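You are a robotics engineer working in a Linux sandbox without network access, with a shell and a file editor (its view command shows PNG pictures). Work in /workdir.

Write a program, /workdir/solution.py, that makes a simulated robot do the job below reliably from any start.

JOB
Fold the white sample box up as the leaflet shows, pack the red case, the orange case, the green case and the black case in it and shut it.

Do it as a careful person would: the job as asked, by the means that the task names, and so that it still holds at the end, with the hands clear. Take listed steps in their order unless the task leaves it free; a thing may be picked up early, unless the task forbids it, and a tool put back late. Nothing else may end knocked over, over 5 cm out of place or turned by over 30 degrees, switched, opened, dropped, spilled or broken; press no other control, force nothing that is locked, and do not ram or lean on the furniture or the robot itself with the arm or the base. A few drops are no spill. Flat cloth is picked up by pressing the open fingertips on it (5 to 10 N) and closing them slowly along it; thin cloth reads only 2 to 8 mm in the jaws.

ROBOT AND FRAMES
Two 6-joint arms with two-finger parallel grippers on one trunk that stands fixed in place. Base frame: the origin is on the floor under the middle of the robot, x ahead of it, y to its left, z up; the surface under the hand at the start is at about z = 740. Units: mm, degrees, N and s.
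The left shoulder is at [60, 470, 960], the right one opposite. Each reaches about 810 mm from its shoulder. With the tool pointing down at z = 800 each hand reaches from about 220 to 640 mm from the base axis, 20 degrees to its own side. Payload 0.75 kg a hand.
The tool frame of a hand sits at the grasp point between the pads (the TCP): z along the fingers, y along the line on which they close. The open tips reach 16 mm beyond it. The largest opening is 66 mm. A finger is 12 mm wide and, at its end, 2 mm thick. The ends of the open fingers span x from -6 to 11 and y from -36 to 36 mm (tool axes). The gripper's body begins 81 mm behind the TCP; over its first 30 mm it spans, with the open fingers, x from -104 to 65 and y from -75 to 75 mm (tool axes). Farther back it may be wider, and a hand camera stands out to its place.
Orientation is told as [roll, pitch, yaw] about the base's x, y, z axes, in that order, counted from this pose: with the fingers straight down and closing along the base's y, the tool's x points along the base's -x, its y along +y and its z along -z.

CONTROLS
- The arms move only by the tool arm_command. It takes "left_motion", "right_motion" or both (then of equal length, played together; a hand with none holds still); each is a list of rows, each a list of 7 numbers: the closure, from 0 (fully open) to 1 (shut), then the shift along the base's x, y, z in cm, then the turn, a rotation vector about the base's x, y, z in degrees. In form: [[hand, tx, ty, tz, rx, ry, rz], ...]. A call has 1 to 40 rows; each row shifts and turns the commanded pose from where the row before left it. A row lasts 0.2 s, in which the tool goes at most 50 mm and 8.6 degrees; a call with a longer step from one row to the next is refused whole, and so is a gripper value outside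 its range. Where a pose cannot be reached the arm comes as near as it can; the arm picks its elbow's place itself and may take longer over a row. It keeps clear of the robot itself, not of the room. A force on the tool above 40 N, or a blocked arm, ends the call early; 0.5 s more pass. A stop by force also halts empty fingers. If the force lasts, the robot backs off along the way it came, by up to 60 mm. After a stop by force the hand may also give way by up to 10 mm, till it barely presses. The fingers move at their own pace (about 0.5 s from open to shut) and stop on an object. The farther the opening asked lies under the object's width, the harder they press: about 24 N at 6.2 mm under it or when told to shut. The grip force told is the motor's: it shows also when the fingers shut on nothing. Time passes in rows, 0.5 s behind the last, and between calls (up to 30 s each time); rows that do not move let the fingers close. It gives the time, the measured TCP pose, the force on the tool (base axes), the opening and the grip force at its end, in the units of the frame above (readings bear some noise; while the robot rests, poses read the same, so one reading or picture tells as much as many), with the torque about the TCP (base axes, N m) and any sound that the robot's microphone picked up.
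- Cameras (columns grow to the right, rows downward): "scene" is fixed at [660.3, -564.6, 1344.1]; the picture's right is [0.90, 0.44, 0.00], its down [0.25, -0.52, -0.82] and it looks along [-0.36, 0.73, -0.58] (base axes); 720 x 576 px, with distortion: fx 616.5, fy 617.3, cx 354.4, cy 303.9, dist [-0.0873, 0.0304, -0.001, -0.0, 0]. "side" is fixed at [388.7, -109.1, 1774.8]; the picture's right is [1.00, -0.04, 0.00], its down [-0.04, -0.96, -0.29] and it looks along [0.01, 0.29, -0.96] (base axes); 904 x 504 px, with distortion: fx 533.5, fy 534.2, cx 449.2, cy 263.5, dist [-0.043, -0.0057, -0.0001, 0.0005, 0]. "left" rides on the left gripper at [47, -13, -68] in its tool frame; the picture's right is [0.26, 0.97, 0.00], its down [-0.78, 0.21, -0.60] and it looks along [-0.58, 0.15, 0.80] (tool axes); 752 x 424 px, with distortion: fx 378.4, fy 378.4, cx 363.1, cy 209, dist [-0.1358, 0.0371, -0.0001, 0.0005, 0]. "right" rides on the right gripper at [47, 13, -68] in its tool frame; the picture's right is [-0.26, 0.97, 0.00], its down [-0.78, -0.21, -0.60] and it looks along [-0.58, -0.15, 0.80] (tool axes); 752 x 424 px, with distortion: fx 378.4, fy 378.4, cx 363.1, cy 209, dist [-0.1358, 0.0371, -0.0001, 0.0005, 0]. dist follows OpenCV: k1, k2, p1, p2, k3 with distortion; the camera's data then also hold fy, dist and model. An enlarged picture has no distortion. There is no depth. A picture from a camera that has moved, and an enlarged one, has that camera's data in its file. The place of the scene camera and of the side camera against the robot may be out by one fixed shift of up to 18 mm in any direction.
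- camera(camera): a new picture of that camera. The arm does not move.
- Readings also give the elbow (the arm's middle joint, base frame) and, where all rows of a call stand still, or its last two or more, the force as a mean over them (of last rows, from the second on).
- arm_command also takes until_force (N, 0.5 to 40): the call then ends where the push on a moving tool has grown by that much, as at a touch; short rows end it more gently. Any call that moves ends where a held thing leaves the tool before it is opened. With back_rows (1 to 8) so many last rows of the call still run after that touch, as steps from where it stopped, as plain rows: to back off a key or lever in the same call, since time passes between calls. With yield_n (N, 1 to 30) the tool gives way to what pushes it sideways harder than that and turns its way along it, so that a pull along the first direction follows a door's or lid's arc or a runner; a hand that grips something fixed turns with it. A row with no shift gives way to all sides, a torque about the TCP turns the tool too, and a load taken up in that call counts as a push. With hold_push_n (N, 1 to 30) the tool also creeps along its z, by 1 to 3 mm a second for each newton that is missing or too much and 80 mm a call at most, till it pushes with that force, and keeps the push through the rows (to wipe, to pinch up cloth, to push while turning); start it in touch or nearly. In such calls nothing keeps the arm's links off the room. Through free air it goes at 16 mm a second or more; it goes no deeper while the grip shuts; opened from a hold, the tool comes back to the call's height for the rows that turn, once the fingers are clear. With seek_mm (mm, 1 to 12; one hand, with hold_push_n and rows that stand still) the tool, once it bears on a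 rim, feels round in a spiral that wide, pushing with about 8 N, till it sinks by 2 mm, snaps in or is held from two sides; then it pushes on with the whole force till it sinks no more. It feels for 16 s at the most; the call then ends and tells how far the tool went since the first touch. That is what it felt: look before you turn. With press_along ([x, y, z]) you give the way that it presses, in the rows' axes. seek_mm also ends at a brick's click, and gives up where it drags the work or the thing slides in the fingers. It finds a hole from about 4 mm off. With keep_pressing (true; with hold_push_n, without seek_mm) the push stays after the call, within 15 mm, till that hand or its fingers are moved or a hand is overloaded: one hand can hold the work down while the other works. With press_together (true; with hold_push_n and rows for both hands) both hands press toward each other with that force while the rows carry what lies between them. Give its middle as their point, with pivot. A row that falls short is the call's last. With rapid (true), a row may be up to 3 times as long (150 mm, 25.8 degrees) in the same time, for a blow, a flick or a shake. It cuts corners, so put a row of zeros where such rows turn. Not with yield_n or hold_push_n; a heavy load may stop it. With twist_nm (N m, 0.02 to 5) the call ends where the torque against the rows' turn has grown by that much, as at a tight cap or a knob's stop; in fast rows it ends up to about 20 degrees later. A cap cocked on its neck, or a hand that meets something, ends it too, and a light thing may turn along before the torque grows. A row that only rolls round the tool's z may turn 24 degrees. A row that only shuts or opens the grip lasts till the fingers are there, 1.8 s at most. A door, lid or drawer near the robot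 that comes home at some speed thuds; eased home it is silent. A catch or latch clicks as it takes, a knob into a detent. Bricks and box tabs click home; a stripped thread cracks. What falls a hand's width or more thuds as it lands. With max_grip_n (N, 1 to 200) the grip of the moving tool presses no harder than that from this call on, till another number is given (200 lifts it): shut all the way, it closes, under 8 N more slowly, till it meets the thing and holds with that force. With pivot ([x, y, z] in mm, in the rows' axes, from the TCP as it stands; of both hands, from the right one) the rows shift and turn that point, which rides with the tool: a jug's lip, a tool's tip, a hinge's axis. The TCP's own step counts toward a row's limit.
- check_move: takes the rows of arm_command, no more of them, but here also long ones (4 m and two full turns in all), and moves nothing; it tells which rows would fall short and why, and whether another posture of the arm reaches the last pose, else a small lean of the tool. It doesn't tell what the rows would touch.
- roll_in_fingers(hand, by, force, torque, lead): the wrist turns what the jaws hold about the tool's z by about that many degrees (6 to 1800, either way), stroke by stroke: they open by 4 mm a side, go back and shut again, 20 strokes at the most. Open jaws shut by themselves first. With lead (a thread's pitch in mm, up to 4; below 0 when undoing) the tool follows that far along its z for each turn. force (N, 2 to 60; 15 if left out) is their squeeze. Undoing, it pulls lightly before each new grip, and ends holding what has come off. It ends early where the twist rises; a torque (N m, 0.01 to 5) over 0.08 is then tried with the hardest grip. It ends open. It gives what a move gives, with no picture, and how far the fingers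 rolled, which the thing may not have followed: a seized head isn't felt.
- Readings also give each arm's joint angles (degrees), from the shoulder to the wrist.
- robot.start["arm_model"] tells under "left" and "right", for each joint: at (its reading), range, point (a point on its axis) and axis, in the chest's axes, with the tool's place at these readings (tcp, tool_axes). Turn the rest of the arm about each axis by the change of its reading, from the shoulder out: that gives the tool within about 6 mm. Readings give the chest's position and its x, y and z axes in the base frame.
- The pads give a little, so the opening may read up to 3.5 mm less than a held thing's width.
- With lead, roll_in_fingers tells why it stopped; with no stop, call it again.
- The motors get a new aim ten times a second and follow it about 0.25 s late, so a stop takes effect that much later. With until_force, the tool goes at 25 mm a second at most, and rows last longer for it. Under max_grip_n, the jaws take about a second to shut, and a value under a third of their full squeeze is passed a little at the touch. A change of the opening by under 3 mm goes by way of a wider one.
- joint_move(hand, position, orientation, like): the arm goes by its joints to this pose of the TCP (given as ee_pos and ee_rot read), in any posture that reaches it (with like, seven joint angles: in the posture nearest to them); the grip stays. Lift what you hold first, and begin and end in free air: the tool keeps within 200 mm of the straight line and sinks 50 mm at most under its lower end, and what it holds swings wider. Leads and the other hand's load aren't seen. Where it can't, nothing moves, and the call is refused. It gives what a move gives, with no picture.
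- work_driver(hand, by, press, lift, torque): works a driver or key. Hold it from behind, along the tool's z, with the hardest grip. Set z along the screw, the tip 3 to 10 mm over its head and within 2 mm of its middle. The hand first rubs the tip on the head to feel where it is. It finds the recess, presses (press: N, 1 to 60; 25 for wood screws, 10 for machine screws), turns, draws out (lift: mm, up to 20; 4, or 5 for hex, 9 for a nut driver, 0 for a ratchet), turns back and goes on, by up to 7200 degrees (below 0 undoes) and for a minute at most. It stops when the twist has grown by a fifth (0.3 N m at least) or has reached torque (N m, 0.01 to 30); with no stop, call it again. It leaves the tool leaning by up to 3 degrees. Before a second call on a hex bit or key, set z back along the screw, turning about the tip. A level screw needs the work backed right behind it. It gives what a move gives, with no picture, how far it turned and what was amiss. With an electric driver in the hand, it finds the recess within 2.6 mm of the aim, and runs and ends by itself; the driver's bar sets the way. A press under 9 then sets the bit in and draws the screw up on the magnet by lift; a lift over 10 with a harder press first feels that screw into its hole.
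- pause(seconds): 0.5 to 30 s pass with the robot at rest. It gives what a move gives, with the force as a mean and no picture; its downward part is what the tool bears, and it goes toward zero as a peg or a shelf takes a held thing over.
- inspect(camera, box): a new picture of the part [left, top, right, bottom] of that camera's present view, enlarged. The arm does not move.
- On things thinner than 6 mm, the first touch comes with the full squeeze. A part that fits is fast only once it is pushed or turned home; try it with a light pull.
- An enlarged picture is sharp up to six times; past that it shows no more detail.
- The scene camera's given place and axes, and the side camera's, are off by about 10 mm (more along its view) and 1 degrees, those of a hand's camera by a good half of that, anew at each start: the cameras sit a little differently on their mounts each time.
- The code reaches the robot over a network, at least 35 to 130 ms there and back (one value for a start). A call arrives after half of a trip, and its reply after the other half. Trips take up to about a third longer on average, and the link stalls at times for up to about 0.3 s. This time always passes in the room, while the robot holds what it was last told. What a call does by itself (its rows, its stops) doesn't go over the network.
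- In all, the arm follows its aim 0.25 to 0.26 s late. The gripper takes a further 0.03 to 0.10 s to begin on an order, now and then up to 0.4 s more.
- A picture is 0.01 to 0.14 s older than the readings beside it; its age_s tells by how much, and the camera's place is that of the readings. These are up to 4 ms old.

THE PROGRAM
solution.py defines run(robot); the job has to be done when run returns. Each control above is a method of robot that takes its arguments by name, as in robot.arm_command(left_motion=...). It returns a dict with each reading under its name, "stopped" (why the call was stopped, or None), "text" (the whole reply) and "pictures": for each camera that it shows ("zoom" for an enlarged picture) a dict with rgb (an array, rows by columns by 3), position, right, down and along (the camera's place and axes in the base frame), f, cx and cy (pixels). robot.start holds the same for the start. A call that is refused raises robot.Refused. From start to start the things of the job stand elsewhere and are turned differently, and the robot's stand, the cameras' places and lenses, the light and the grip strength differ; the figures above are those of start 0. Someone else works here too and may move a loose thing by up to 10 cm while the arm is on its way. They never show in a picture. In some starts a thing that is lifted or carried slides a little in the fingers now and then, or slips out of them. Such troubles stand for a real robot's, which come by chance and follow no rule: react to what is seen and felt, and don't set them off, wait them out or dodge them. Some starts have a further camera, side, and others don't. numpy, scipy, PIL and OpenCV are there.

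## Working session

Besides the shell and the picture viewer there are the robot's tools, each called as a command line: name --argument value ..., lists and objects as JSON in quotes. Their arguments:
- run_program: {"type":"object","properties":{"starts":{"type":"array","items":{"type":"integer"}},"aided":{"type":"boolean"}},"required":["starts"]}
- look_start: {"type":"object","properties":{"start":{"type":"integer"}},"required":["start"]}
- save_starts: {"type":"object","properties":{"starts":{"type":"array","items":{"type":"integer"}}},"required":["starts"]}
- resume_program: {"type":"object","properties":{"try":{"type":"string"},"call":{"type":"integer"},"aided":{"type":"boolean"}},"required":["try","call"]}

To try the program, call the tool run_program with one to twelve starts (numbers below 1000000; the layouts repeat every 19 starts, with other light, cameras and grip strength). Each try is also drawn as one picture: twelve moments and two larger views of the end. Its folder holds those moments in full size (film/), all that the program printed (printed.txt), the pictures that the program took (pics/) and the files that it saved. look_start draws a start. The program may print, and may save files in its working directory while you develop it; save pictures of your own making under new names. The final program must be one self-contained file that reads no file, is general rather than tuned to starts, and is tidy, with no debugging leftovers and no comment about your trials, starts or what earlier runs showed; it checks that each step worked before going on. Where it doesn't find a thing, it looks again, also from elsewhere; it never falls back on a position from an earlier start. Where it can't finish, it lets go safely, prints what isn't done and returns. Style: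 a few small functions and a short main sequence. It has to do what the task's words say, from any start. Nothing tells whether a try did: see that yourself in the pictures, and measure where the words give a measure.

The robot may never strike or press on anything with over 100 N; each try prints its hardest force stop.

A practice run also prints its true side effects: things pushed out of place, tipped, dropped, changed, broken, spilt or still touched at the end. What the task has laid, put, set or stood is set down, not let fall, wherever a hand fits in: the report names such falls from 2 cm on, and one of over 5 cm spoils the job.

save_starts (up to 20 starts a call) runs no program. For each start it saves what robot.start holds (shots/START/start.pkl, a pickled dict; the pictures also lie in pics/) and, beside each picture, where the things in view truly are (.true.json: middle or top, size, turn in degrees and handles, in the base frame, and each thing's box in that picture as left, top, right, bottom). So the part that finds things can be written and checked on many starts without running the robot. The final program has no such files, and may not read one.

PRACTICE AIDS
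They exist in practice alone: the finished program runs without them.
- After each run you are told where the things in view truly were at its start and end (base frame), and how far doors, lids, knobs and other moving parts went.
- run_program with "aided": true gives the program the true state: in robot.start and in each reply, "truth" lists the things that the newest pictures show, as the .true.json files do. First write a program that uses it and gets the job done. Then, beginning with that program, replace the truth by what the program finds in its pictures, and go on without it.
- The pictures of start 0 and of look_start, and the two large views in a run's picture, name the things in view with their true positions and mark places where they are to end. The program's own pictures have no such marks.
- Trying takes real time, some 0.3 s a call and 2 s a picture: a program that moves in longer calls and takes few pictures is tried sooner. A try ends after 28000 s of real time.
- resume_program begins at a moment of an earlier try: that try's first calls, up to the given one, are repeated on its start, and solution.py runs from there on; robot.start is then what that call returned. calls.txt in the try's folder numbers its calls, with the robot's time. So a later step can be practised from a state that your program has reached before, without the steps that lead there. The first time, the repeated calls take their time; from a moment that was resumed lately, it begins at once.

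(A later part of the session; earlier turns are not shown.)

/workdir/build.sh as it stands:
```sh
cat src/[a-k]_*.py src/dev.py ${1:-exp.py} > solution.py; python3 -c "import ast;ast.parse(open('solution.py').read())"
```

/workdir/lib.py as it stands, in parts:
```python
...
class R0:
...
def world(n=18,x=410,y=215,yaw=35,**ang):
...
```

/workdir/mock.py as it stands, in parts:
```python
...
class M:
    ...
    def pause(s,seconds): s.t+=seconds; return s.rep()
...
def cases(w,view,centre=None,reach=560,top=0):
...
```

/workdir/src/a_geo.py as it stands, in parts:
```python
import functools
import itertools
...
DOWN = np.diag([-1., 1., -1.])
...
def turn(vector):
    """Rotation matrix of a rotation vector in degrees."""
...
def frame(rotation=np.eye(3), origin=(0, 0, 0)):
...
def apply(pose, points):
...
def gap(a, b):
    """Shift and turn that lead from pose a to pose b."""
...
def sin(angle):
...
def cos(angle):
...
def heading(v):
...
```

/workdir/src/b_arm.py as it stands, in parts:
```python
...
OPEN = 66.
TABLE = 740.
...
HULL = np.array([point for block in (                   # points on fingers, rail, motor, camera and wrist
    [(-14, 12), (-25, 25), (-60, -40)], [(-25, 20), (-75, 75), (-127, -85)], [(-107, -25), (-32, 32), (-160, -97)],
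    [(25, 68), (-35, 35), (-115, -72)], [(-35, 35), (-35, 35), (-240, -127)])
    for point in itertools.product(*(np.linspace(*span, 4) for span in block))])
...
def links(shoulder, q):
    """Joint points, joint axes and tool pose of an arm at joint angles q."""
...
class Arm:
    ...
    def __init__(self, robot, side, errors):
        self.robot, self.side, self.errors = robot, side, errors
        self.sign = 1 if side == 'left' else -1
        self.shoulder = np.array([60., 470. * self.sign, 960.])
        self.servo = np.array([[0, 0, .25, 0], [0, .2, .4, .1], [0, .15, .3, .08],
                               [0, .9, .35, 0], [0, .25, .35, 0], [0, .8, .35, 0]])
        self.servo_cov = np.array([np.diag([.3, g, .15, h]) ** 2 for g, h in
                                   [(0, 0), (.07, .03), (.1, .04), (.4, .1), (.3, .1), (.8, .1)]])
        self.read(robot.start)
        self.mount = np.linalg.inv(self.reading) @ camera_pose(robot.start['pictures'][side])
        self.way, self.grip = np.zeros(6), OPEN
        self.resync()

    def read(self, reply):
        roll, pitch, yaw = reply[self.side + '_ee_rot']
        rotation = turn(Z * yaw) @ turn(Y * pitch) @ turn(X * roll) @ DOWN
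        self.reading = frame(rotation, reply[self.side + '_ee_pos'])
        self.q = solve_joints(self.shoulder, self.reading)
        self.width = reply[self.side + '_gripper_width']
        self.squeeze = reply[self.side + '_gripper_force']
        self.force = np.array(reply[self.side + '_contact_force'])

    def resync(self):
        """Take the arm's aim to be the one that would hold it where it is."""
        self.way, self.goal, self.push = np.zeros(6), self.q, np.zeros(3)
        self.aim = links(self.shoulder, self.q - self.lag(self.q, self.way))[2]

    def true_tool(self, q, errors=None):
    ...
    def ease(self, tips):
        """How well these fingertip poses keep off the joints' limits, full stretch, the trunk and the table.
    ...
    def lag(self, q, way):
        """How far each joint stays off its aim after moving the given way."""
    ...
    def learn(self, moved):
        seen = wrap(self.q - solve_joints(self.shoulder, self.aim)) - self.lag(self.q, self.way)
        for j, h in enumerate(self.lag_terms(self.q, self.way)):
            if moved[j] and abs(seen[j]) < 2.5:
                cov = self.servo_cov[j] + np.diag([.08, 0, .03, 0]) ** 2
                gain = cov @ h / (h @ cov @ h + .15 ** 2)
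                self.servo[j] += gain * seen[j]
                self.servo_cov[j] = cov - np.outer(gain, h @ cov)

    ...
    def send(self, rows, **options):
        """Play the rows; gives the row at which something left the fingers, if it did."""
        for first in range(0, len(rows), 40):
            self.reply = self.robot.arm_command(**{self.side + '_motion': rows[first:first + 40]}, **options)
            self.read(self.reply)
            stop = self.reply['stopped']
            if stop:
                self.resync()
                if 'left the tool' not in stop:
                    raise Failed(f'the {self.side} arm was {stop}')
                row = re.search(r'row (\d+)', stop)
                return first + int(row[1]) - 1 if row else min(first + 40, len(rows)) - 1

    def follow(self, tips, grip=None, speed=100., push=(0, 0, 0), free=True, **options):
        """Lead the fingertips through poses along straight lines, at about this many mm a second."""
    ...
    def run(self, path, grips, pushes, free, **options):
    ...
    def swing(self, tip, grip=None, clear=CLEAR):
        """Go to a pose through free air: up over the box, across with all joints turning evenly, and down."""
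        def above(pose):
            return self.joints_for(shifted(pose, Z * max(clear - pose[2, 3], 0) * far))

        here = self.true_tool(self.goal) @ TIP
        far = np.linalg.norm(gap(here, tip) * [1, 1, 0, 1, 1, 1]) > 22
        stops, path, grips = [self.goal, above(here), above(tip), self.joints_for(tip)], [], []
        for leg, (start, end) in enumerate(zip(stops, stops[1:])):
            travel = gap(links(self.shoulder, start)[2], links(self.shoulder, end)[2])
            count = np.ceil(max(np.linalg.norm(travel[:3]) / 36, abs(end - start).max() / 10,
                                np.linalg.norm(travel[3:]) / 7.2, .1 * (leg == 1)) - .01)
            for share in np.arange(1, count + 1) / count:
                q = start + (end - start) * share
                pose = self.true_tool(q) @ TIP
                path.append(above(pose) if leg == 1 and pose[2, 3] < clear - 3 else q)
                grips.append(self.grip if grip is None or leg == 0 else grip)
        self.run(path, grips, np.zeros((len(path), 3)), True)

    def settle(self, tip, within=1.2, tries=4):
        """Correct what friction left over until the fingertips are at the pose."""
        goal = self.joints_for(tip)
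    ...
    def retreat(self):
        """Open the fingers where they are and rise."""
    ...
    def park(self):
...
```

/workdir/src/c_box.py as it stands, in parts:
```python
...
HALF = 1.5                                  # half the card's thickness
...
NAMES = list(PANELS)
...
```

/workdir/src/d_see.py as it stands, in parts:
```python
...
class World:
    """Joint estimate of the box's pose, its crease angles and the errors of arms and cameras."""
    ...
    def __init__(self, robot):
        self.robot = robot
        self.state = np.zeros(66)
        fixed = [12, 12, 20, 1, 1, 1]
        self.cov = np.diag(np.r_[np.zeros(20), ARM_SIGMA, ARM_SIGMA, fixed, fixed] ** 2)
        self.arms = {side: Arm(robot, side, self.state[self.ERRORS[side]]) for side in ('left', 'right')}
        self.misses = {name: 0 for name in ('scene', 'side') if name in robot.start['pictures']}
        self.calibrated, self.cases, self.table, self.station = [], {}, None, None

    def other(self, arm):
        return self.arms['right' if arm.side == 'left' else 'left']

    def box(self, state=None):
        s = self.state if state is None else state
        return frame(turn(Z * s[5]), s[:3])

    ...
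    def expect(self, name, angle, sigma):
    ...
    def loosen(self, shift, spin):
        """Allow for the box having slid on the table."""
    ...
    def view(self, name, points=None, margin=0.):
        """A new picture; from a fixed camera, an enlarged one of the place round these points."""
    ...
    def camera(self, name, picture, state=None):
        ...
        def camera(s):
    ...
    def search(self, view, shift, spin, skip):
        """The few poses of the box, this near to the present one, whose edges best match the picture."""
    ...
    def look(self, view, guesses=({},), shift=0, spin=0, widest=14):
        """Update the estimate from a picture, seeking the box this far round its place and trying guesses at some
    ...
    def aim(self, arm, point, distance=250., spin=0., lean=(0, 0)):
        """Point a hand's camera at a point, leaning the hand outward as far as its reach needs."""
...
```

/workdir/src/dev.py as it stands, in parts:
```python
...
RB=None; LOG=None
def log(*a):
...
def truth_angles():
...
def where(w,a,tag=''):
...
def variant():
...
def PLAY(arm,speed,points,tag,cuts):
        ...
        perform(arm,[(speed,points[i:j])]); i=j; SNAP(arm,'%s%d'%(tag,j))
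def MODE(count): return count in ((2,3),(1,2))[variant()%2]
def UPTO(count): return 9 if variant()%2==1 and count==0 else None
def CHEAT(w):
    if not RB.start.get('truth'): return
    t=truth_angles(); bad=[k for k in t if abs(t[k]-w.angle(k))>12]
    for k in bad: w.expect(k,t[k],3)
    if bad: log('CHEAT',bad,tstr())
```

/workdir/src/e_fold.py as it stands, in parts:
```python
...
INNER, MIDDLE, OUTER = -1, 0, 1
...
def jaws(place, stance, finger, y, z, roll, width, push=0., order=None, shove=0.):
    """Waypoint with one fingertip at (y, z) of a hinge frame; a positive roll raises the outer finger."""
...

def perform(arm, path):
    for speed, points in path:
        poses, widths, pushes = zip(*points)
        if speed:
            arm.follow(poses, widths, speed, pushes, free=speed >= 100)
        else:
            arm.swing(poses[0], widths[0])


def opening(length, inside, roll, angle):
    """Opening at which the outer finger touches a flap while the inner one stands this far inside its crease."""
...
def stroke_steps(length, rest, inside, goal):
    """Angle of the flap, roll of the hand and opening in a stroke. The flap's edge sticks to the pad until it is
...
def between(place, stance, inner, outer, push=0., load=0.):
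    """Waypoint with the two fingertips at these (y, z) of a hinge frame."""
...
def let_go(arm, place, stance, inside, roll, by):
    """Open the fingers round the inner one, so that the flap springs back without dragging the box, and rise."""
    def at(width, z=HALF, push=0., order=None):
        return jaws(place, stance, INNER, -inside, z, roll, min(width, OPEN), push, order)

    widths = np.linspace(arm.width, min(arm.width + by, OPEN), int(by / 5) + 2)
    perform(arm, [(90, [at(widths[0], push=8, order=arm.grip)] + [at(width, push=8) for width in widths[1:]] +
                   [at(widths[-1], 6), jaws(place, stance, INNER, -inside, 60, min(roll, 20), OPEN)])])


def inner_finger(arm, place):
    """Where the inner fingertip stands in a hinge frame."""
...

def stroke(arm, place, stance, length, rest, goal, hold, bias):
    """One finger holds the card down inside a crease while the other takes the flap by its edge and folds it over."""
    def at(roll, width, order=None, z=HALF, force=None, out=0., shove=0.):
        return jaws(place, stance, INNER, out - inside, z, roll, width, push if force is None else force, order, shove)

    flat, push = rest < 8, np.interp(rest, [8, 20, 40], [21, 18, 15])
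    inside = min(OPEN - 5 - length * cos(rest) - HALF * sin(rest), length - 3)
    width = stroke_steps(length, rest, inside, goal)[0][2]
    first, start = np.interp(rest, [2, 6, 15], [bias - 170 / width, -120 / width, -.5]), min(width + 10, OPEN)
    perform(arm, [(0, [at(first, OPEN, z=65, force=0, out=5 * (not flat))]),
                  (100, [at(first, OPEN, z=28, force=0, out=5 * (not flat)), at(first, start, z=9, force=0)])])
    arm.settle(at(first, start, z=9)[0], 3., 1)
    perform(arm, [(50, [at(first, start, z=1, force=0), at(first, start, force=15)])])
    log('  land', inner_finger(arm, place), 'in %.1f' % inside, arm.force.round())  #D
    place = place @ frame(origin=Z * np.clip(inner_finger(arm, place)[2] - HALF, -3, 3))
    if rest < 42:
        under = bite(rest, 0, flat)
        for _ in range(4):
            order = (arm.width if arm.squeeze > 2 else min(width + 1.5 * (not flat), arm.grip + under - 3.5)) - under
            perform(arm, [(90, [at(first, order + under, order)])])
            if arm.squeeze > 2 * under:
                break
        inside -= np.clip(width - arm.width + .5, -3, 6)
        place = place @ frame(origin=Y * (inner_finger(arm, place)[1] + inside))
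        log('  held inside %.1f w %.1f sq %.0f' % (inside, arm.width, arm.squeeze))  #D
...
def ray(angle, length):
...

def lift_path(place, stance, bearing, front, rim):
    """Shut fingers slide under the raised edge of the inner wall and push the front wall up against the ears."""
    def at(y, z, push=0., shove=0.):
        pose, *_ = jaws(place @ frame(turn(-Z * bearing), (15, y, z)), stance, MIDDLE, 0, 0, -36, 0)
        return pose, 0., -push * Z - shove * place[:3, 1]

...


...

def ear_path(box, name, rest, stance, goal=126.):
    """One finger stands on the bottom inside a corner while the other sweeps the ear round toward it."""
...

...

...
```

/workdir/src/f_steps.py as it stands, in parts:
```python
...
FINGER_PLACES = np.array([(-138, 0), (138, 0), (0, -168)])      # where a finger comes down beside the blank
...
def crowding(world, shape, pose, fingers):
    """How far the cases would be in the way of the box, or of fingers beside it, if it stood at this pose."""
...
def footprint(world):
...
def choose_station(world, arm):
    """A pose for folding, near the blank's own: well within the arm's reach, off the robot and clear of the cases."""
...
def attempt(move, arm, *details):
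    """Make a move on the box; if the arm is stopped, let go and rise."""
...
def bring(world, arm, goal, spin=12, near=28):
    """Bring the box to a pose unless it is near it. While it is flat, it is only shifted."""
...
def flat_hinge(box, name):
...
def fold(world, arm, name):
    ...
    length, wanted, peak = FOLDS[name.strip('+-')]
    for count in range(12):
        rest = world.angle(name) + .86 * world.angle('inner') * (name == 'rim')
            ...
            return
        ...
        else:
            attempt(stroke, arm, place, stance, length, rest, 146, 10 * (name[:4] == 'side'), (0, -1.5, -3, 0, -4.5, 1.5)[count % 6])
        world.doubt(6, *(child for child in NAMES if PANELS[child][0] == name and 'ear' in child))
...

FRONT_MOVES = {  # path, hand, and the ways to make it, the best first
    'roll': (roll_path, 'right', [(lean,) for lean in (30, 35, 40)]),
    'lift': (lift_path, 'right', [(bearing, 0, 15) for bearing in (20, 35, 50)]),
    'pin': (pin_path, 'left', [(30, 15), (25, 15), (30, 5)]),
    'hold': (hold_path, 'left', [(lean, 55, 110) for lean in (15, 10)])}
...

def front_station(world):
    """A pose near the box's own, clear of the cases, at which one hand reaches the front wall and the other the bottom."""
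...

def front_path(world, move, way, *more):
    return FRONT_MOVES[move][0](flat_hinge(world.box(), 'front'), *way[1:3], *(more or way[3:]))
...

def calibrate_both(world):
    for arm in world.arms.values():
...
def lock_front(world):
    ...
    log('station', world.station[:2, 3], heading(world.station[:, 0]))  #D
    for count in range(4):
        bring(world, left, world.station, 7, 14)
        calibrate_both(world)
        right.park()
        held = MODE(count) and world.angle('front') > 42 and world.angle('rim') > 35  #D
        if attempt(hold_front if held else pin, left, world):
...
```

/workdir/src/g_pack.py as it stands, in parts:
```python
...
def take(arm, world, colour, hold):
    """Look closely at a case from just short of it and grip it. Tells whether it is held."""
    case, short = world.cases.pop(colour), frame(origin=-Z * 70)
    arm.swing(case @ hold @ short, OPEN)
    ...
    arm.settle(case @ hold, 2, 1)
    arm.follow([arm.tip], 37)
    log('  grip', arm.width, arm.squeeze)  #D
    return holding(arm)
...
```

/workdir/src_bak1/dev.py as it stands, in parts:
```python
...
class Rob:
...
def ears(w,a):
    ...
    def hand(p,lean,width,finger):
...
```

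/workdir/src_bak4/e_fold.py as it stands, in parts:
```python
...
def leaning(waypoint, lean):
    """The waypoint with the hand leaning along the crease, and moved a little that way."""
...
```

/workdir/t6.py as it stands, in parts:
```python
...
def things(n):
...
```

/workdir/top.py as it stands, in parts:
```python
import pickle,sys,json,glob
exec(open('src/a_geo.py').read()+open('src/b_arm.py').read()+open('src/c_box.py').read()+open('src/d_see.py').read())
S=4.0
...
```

```bash
cd /workdir && rm -rf src_bak5 && cp -r src src_bak5 && python3 - <<'E'
import re
def sub(p,a,b,n=1):
    s=open(p).read(); assert a in s,(p,a); open(p,'w').write(s.replace(a,b)) 
def cut(p,a,b,new):
    s=open(p).read(); i=s.index(a); j=s.index(b,i) if b else len(s); open(p,'w').write(s[:i]+new+s[j:])
B='src/b_arm.py'
sub(B,"""        self.way, self.grip = np.zeros(6), OPEN
        self.resync()""","""        self.way, self.grip, self.partner = np.zeros(6), OPEN, None
        self.resync()""")
sub(B,"""        self.width = reply[self.side + '_gripper_width']""","""        self.joints, self.width = list(reply[self.side + '_joint angles']), reply[self.side + '_gripper_width']""")
sub(B,"""        self.way, self.goal, self.push = np.zeros(6), self.q, np.zeros(3)
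        self.aim = links(self.shoulder, self.q - self.lag(self.q, self.way))[2]
""","""        self.way, self.goal, self.push, self.adrift = np.zeros(6), self.q, np.zeros(3), True
        self.aim = links(self.shoulder, self.q - self.lag(self.q, self.way))[2]

    def reset_aim(self):
        \"\"\"A stop leaves the aim only roughly known; in free air, set it anew.\"\"\"
        m = self.aim[:3, :3] @ DOWN
        angles = [heading(m[2, :0:-1]), -np.degrees(np.arcsin(m[2, 0])), heading(m[:, 0])]
        with contextlib.suppress(self.robot.Refused):
            self.read(self.robot.joint_move(hand=self.side, position=self.aim[:3, 3].tolist(),
                                            orientation=list(map(float, angles)), like=self.joints))
            self.adrift = False
""")
sub(B,"""            if stop:
                self.resync()
""","""            if stop:
                for arm in (self, self.partner):
                    arm.read(self.reply)
                    arm.resync()
""")
sub(B,"if moved[j] and abs(seen[j]) < 2.5:","if moved[j] and abs(seen[j]) < 2.5 and not self.adrift:")
sub(B,"""        self.run(path, grips, np.zeros((len(path), 3)), True)
""","""        self.run(path, grips, np.zeros((len(path), 3)), True)
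        if self.adrift:
            self.reset_aim()
""")
sub('src/a_geo.py',"import functools","import contextlib\nimport functools")
D='src/d_see.py'
sub(D,"""        self.misses = {name""","""        self.arms['left'].partner, self.arms['right'].partner = self.arms['right'], self.arms['left']
        self.misses = {name""")
cut(D,"    def other(self, arm):","    def box(self","")
for p in ('src/f_steps.py','src/g_pack.py','src/h_lid.py'):
    s=open(p).read(); open(p,'w').write(re.sub(r'world\.other\((\w+)\)',r'\1.partner',s))
F='src/e_fold.py'
sub(F,"def perform(arm, path):","def perform(arm, path, **options):")
sub(F,"arm.follow(poses, widths, speed, pushes, free=speed >= 100)","arm.follow(poses, widths, speed, pushes, free=speed >= 100, **options)")
sub(F,"[at(widths[-1], 6), jaws(place, stance, INNER, -inside, 60, min(roll, 20), OPEN)])])","[at(widths[-1], 6), jaws(place, stance, INNER, -inside, 60, min(roll, 20), OPEN)])], max_grip_n=200)")
sub(F,"def stroke(arm, place, stance, length, rest, goal, hold, bias):","def stroke(arm, place, stance, length, rest, goal, hold, bias, cap=0):")
sub(F,"""    if rest < 42:
        under =""","""    if cap:
        perform(arm, [(90, [at(first, width, width - 9)] * 2)], max_grip_n=cap)
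        inside -= np.clip(width - arm.width + .5, -3, 6)
        place = place @ frame(origin=Y * (inner_finger(arm, place)[1] + inside))
        log('  held inside %.1f w %.1f sq %.0f cap %d' % (inside, arm.width, arm.squeeze, cap))  #D
        steps = stroke_steps(length, rest, inside, goal)
        spare = arm.width - steps[0][2]
        for part in (steps[:5], steps[4:8], steps[7:11], steps[10:]):
            if len(part) < 2: continue
            perform(arm, [(35, [at(roll, w + spare, min(w + spare - np.interp(angle, [70, 115], [9, 3.2]), arm.grip), shove=2)
                                for angle, roll, w in part[1:]])], max_grip_n=cap if part[0][0] < 90 else 200)
            angle, roll, _ = part[-1]
            log('  part %.0f' % angle, inner_finger(arm, place), 'w %.1f/%.1f sq %.0f' % (arm.width, part[-1][2], arm.squeeze))  #D
        arm.robot.pause(seconds=hold or .5)
        return let_go(arm, place, stance, inside, roll, np.interp(angle, [40, 90, 140], [8, 20, 45]))
    if rest < 42:
        under =""")
cut(F,"def lift_path","def ear_path",'''def leaning(point, stance, lean):
    """The waypoint with the hand leaning along the wall, away from the hinge frame's middle."""
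    pose, *rest = point
    return pose @ frame(turn(Y * lean * stance), -Z * 5 * abs(sin(lean))), *rest


def raise_path(place, stance, lean, front, slope):
    """The outer pad tilts the inner wall upright; the fingers pinch it and draw the front wall up against the ears."""
    def at(point, roll, width, order=None):
        return leaning(jaws(place @ frame(origin=X * 8), stance, OUTER, *point, roll, width, 0, order), stance, lean)

    angles = np.linspace(min(max(slope - 14, 5), 70), 85, 7)
    tips = [ray(front, 43) + ray(angle, np.interp(angle, [5, 45, 85], [36, 30, 22])) for angle in angles]
    rolls = np.interp(angles, [20, 85], [-30, 0])
    return [at(tips[0] + (26, 70), rolls[0], 48), at(tips[0] + (19, 4), rolls[0], 48), at(tips[0] + (9, 0), rolls[0], 48)] + \\
        [at(*way) for way in zip(tips, rolls, np.linspace(48, 20, 7))] + \\
        [at(ray(angle, 44) + (1.5, 21), 0, 3, 0) for angle in (front, *np.linspace(front, 106, 8))] + \\
        [at((20, 68), 0, 28), at((44, 64), -10, 44), at((52, 105), -10, 44)]


def roll_path(place, stance, lean, front, slope, spare=0.):
    """The inner finger leads the inner wall over the ears and turns it down, while the outer finger comes down behind
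    the front wall and backs it."""
    def at(y, z, roll, width, order=None, push=0.):
        return leaning(jaws(place @ frame(origin=X * 38), stance, INNER, y, z, roll, width, push, order), stance, lean)

    start = max(43 * cos(front) + max(47 * cos(slope), 0) + 20, 40)
    return [at(start + 8, 105, -30, 3), at(start, 52, -30, 3), at(30, 56, -30, 3), at(5, 60, -30, 3), at(-14, 60, -30, 12),
            at(-20, 58, -25, 42 + spare), at(-22, 53, -28, 40 + spare), at(-30, 51, -30, 34 + spare), at(-31, 40, -20, 32 + spare),
            at(-27, 28, -10, 28 + spare), at(-19, 21, -3, 21 + spare / 2), at(-8, 18, -3, 10, 0), at(-8, 15, -3, 10, 0, 13)]


def nip_path(place, stance, lean, front, slope):
    """The outer finger sets the front wall upright, and the inner one turns the overhanging inner wall down."""
    def at(y, z):
        return leaning(jaws(spot, stance, OUTER, y, z, -30, OPEN), stance, lean)

    spot = place @ frame(origin=X * 38)
    y = ((ray(front, 43) + ray(slope, 23)) @ ray(-30, 1) + 45) / cos(30)
    closing = [((-50, 55), (-2, 25), 0, 0), ((-42, 40), (-2, 25), 0, 0), ((-31, 28), (-1, 22), 0, 0), ((-20, 21), (0, 20), 0, 2),
               ((-8, 18), (2, 18), 0, 10), ((-8, 15), (2, 15), 13, 10)]
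    return [at(y + 35, 85), at(y, 25), at(-2, 25)] + [leaning(between(spot, stance, *way), stance, lean) for way in closing]


def pin_path(place, stance, lean, inside):
    """Shut fingers come down on the bottom and hold it, leaning away from the other hand."""
    return [leaning(jaws(place @ frame(origin=X * -16), stance, MIDDLE, -inside, z, 30, 10, push), stance, -lean)
            for z, push in ((85, 0), (11, 0), (2, 0), (3, 15))]


def hold_path(place, stance, lean, front, slope):
    """One finger stands on the bottom, and the other presses the front wall against the ears."""
    def at(roll, width, z=HALF, push=16., order=None):
        return leaning(jaws(place @ frame(origin=X * -48), stance, INNER, -inside, z, roll, width, push, order), stance, -lean)

    inside = min(OPEN - 9 - 44 * cos(front) - max(47 * cos(slope), 0), 35)
    steps = [(roll, opening(45, inside, roll, angle)) for angle, roll in np.linspace((front, 0), (92, 36), 7)]
    return [at(0, OPEN, 100, 0), at(0, OPEN, 10, 0), at(1, OPEN, 1, 0), at(1, OPEN)] + \\
        [at(roll, min(width, OPEN), order=min(width - 3, OPEN)) for roll, width in steps]


''')
S='src/f_steps.py'
sub(S,"    for count in range(12):","    for count in range(18):")
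sub(S,"(0, -1.5, -3, 0, -4.5, 1.5)[count % 6])","(0, 0, -1.5, -1.5, -3, -3, 1.5, 1.5)[count % 8], CAP(count))")
cut(S,"FRONT_MOVES = {","def front_station",'''FRONT_MOVES = {  # path, hand, leans of the hand with the best first, and usual details of the path
    'roll': (roll_path, 'right', (30, 35, 40), (55, 85)), 'raise': (raise_path, 'right', (30, 35, 40), (0, 15)),
    'nip': (nip_path, 'right', (30, 35, 40), (55, 125)),
    'pin': (pin_path, 'left', (15, 5), (100,)), 'hold': (hold_path, 'left', (15, 10), (55, 110))}


def front_way(world, box, move):
    """How easy the best way of making a move on the front wall is, its stance and its lean."""
    path, side, leans, details = FRONT_MOVES[move]
    arm, rated = world.arms[side], []
    for (rank, lean), stance in itertools.product(enumerate(leans), (1, -1)):
        poses = [point[0] for point in path(flat_hinge(box, 'front'), stance, lean, *details)]
        inward = poses[-1][:3, 0] @ box[:3, 0] * arm.sign < 0
        rated.append((min(arm.ease(poses[1:-1:2] + poses[-1:]), 4) - .1 * rank - 1.5 * (not inward), stance, lean))
    return max(rated)


''')
cut(S,"def front_path","def calibrate_both",'''def front_angles(world):
    """Angles of the front wall and of the inner wall against the table."""
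    return world.angle('front'), sum(map(world.angle, ('front', 'rim', 'inner')))


def front_path(world, move):
    """The path of a move as a function of its details, for the box's pose at that time."""
    _, stance, lean = front_way(world, world.box(), move)
    log(move, _, stance, lean, np.array(front_angles(world)))  #D
    return lambda *details: FRONT_MOVES[move][0](flat_hinge(world.box(), 'front'), stance, lean, *details)


def pin(arm, world, inside):
    """Hold the box's bottom down."""
    path = front_path(world, 'pin')(inside)
    perform(arm, [(0, path[:1]), (100, path[1:2]), (50, path[2:])])
    where(world, arm, 'pin')  #D
    return True


def approach(arm, world, move, *more):
    """Look at the front wall from the start of a move and go in; gives the rest of its path."""
    path_for = front_path(world, move)
    perform(arm, [(0, path_for(*front_angles(world), *more)[:1])])
    world.loosen(3, 1.5)
    world.look(world.view(arm.side), widest=20)
    CHEAT(world)  #D
    path = path_for(*front_angles(world), *more)
    perform(arm, [(100, path[:2])])
    arm.settle(path[1][0], 2, 2)
    return path[2:]


def raise_front(arm, world):
    path = approach(arm, world, 'raise')
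    PLAY(arm, 45, path[:-3], 'pl', (2, 5, 8, 10, 13))  #D
    arm.robot.pause(seconds=8)
    perform(arm, [(70, path[-3:])])


def roll(arm, world, move, *more, upto=None):
    path = approach(arm, world, move, *more)[:upto]
    PLAY(arm, 35, path, 'p' + move[0], (3, 5, 6, 7, 8, 9, 10) if move == 'roll' else (1, 2, 3, 4, 5, 6))  #D
    arm.robot.pause(seconds=3)
    arm.follow([arm.tip], max(34, arm.grip), free=False)
    arm.retreat()


def hold_front(arm, world):
    """Hold the box down with the front wall upright."""
    path = front_path(world, 'hold')(*front_angles(world))
    perform(arm, [(0, path[:1]), (80, path[1:2])])
    arm.settle(path[1][0], 2, 1)
    PLAY(arm, 45, path[2:], 'ph', (2,))  #D
    for name in ('front', 'front ear+', 'front ear-'):
        world.expect(name, 90, 5)
    return True


''')
cut(S,"    for count in range(4):\n        bring(world, left","        right.park()\n        for name, angle",'''    rolls = 0
    for count in range(7):
        bring(world, left, world.station, 7, 14)
        calibrate_both(world)
        right.park()
        front, slope = front_angles(world)
        mode = 'raise' if front < 38 else MODE(rolls, slope - front)
        rolls += mode != 'raise'
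        log('MODE', mode)  #D
        if rolls > 4: break
        if attempt(hold_front, left, world) if mode == 'held' else attempt(pin, left, world, 48 if mode == 'raise' else 100):
            if mode == 'raise':
                attempt(raise_front, right, world)
            elif mode == 'nip':
                attempt(roll, right, world, 'nip')
            else:
                attempt(functools.partial(roll, upto=7 if mode == 'part' else None), right, world, 'roll', 6 * (mode == 'held'))
            left.follow([left.tip], left.width + 10, free=False)
            left.retreat()
''')
cut('src/dev.py',"def MODE","def CHEAT",'''def MODE(k,bent):
    m={0:('roll','nip','held','nip'),1:('held','nip','roll','nip')}.get(variant()%4,('part','nip','held','roll'))[k%4]
    return 'part' if m=='nip' and bent<55 else m
def CAP(count):
    m=re.search(r'start(\\d+)',os.getcwd()); return 0 if count%2 else (6,8,10)[int(m[1])%3 if m else 0]
''')
sub('src/dev.py',"    t=truth_angles(); bad=[k for k in t if abs(t[k]-w.angle(k))>12]","    T=RB.truth; RB.camera(camera='scene'); t=truth_angles(); bad=[k for k in t if abs(t[k]-w.angle(k))>12]")
G='src/g_pack.py'
sub(G,"short = world.cases.pop(colour), frame(origin=-Z * 70)","short = world.cases.pop(colour), frame(origin=(25, 0, -70))")
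sub(G,"""    arm.follow([arm.tip], 37)
""","""    log('  at', gap(case @ hold, arm.tip))  #D
    if np.linalg.norm(gap(case @ hold, arm.tip)[:3]) > 8:
        return False
    arm.follow([case @ hold], 52, free=False)
    arm.follow([case @ hold], 37, free=False)
""")
E
cat > t7.py <<'E'
from t6 import *
import time
for n in range(19):
    w=World(R0(n)); th=things(n); b=[t for t in th if t['name']=='white sample box'][0]; w.place(*b['centre'][:2],b['yaw'])
    w.cases={i:frame(turn(Z*t['yaw']),np.r_[t['centre'][:2],TABLE]) for i,t in enumerate(th) if t['name']=='case'}
    L,R=w.arms.values(); s1=choose_station(w,L); w.place(*s1[:2,3],b['yaw'])
    for k in NAMES[1:]: w.expect(k,80 if 'side' in k else 66 if 'ear' in k else 15*(k=='rim'),1)
    t=time.time(); s2=front_station(w); t=time.time()-t; cr=crowding(w,footprint(w),s2,FINGER_PLACES[2:]); w.place(*s2[:2,3],heading(s2[:,0]))
    W_={m:front_way(w,s2,m) for m in FRONT_MOVES}; path=lambda m,*d:[p[0] for p in FRONT_MOVES[m][0](flat_hinge(s2,'front'),*W_[m][1:],*(d or FRONT_MOVES[m][3]))]
    P={m:path(m) for m in W_}; P['near']=path('pin',48)
    def clr(a,b): return min(np.linalg.norm(apply(P[a][-1],HULL)[:,None]-apply(p,HULL),axis=2).min() for p in P[b])
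    print(n,s1[:2,3],b['yaw'],'->',s2[:2,3],'%.0f'%heading(s2[:,0]),'crowd %.0f'%cr,' '.join('%s%s'%(m,np.array(v).round(1)) for m,v in W_.items()),'near %.0f'%L.ease(P['near']),'clear %.0f %.0f %.0f %.0f'%(clr('near','raise'),clr('pin','roll'),clr('pin','nip'),clr('hold','roll')),'%.1fs'%t)
E
sh build.sh; python3 t7.py
```

```text
0 [380. 260.] 34.0 -> [380. 180.] 45 crowd 10 roll[ 2.5 -1.  30. ] raise[ 2.4 -1.  35. ] nip[ 2.5 -1.  30. ] pin[ 4. -1. 15.] hold[ 4. -1. 15.] near 7 clear 24 47 46 34 2.5s
1 [380. 210.] -12.0 -> [380. 160.] 25 crowd 0 roll[ 2.5 -1.  30. ] raise[ 2.5 -1.  30. ] nip[ 2.5 -1.  30. ] pin[ 4. -1. 15.] hold[ 4. -1. 15.] near 7 clear 21 47 46 34 3.5s
2 [380. 200.] 58.0 -> [380. 160.] 45 crowd 0 roll[ 2.5 -1.  30. ] raise[ 2.5 -1.  30. ] nip[ 2.5 -1.  30. ] pin[ 4. -1. 15.] hold[ 4. -1. 15.] near 7 clear 21 47 46 34 0.4s
3 [380. 200.] 60.0 -> [380. 180.] 45 crowd 0 roll[ 2.5 -1.  30. ] raise[ 2.4 -1.  35. ] nip[ 2.5 -1.  30. ] pin[ 4. -1. 15.] hold[ 4. -1. 15.] near 7 clear 24 47 46 34 0.4s
4 [380. 200.] 35.0 -> [380. 120.] 35 crowd 0 roll[ 2.5 -1.  30. ] raise[ 2.5 -1.  30. ] nip[ 2.5 -1.  30. ] pin[ 4. -1. 15.] hold[ 4. -1. 15.] near 7 clear 21 47 46 34 0.4s
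5 [380. 270.] 58.0 -> [340. 200.] 45 crowd 76 roll[ 2.5 -1.  30. ] raise[ 2.4 -1.  35. ] nip[ 2.5 -1.  30. ] pin[ 4. -1. 15.] hold[ 4. -1. 15.] near 7 clear 24 47 46 34 1.3s
6 [390. 220.] -5.0 -> [400. 140.] 25 crowd 0 roll[ 2.5 -1.  30. ] raise[ 2.5 -1.  30. ] nip[ 2.5 -1.  30. ] pin[ 4. -1. 15.] hold[ 3.9 -1.  10. ] near 7 clear 21 47 46 30 3.7s
7 [380. 200.] 61.0 -> [380. 120.] 45 crowd 0 roll[ 2.5 -1.  30. ] raise[ 2.5 -1.  30. ] nip[ 2.5 -1.  30. ] pin[ 4. -1. 15.] hold[ 4. -1. 15.] near 7 clear 21 47 46 34 0.4s
8 [380. 240.] 84.0 -> [340. 200.] 45 crowd 18 roll[ 2.5 -1.  30. ] raise[ 2.4 -1.  35. ] nip[ 2.5 -1.  30. ] pin[ 4. -1. 15.] hold[ 4. -1. 15.] near 7 clear 24 47 46 34 0.9s
9 [380. 240.] 37.0 -> [340. 200.] 45 crowd 42 roll[ 2.5 -1.  30. ] raise[ 2.4 -1.  35. ] nip[ 2.5 -1.  30. ] pin[ 4. -1. 15.] hold[ 4. -1. 15.] near 7 clear 24 47 46 34 1.4s
10 [380. 210.] 41.0 -> [380. 160.] 45 crowd 0 roll[ 2.5 -1.  30. ] raise[ 2.5 -1.  30. ] nip[ 2.5 -1.  30. ] pin[ 4. -1. 15.] hold[ 4. -1. 15.] near 7 clear 21 47 46 34 0.5s
11 [380. 200.] 26.0 -> [380. 160.] 35 crowd 0 roll[ 2.5 -1.  30. ] raise[ 2.5 -1.  30. ] nip[ 2.5 -1.  30. ] pin[ 4. -1. 15.] hold[ 4. -1. 15.] near 7 clear 21 47 46 34 1.0s
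12 [380. 250.] 84.0 -> [340. 200.] 45 crowd 51 roll[ 2.5 -1.  30. ] raise[ 2.4 -1.  35. ] nip[ 2.5 -1.  30. ] pin[ 4. -1. 15.] hold[ 4. -1. 15.] near 7 clear 24 47 46 34 0.9s
13 [390. 220.] -3.0 -> [400. 140.] 25 crowd 0 roll[ 2.5 -1.  30. ] raise[ 2.5 -1.  30. ] nip[ 2.5 -1.  30. ] pin[ 4. -1. 15.] hold[ 3.9 -1.  10. ] near 7 clear 21 47 46 30 4.8s
14 [380. 210.] -22.0 -> [380. 160.] 25 crowd 0 roll[ 2.5 -1.  30. ] raise[ 2.5 -1.  30. ] nip[ 2.5 -1.  30. ] pin[ 4. -1. 15.] hold[ 4. -1. 15.] near 7 clear 21 47 46 34 3.0s
15 [380. 210.] 148.0 -> [380.  80.] 45 crowd 0 roll[ 2.5 -1.  30. ] raise[ 2.5 -1.  30. ] nip[ 2.5 -1.  30. ] pin[ 4. -1. 15.] hold[ 4. -1. 15.] near 7 clear 21 47 46 34 0.8s
16 [410. 260.] 79.0 -> [380. 180.] 45 crowd 42 roll[ 2.5 -1.  30. ] raise[ 2.4 -1.  35. ] nip[ 2.5 -1.  30. ] pin[ 4. -1. 15.] hold[ 4. -1. 15.] near 7 clear 24 47 46 34 2.7s
17 [390. 220.] 171.0 -> [380.  80.] 45 crowd 0 roll[ 2.5 -1.  30. ] raise[ 2.5 -1.  30. ] nip[ 2.5 -1.  30. ] pin[ 4. -1. 15.] hold[ 4. -1. 15.] near 7 clear 21 47 46 34 1.3s
18 [390. 220.] 31.0 -> [380. 160.] 35 crowd 0 roll[ 2.5 -1.  30. ] raise[ 2.5 -1.  30. ] nip[ 2.5 -1.  30. ] pin[ 4. -1. 15.] hold[ 4. -1. 15.] near 7 clear 21 47 46 34 0.4s
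```

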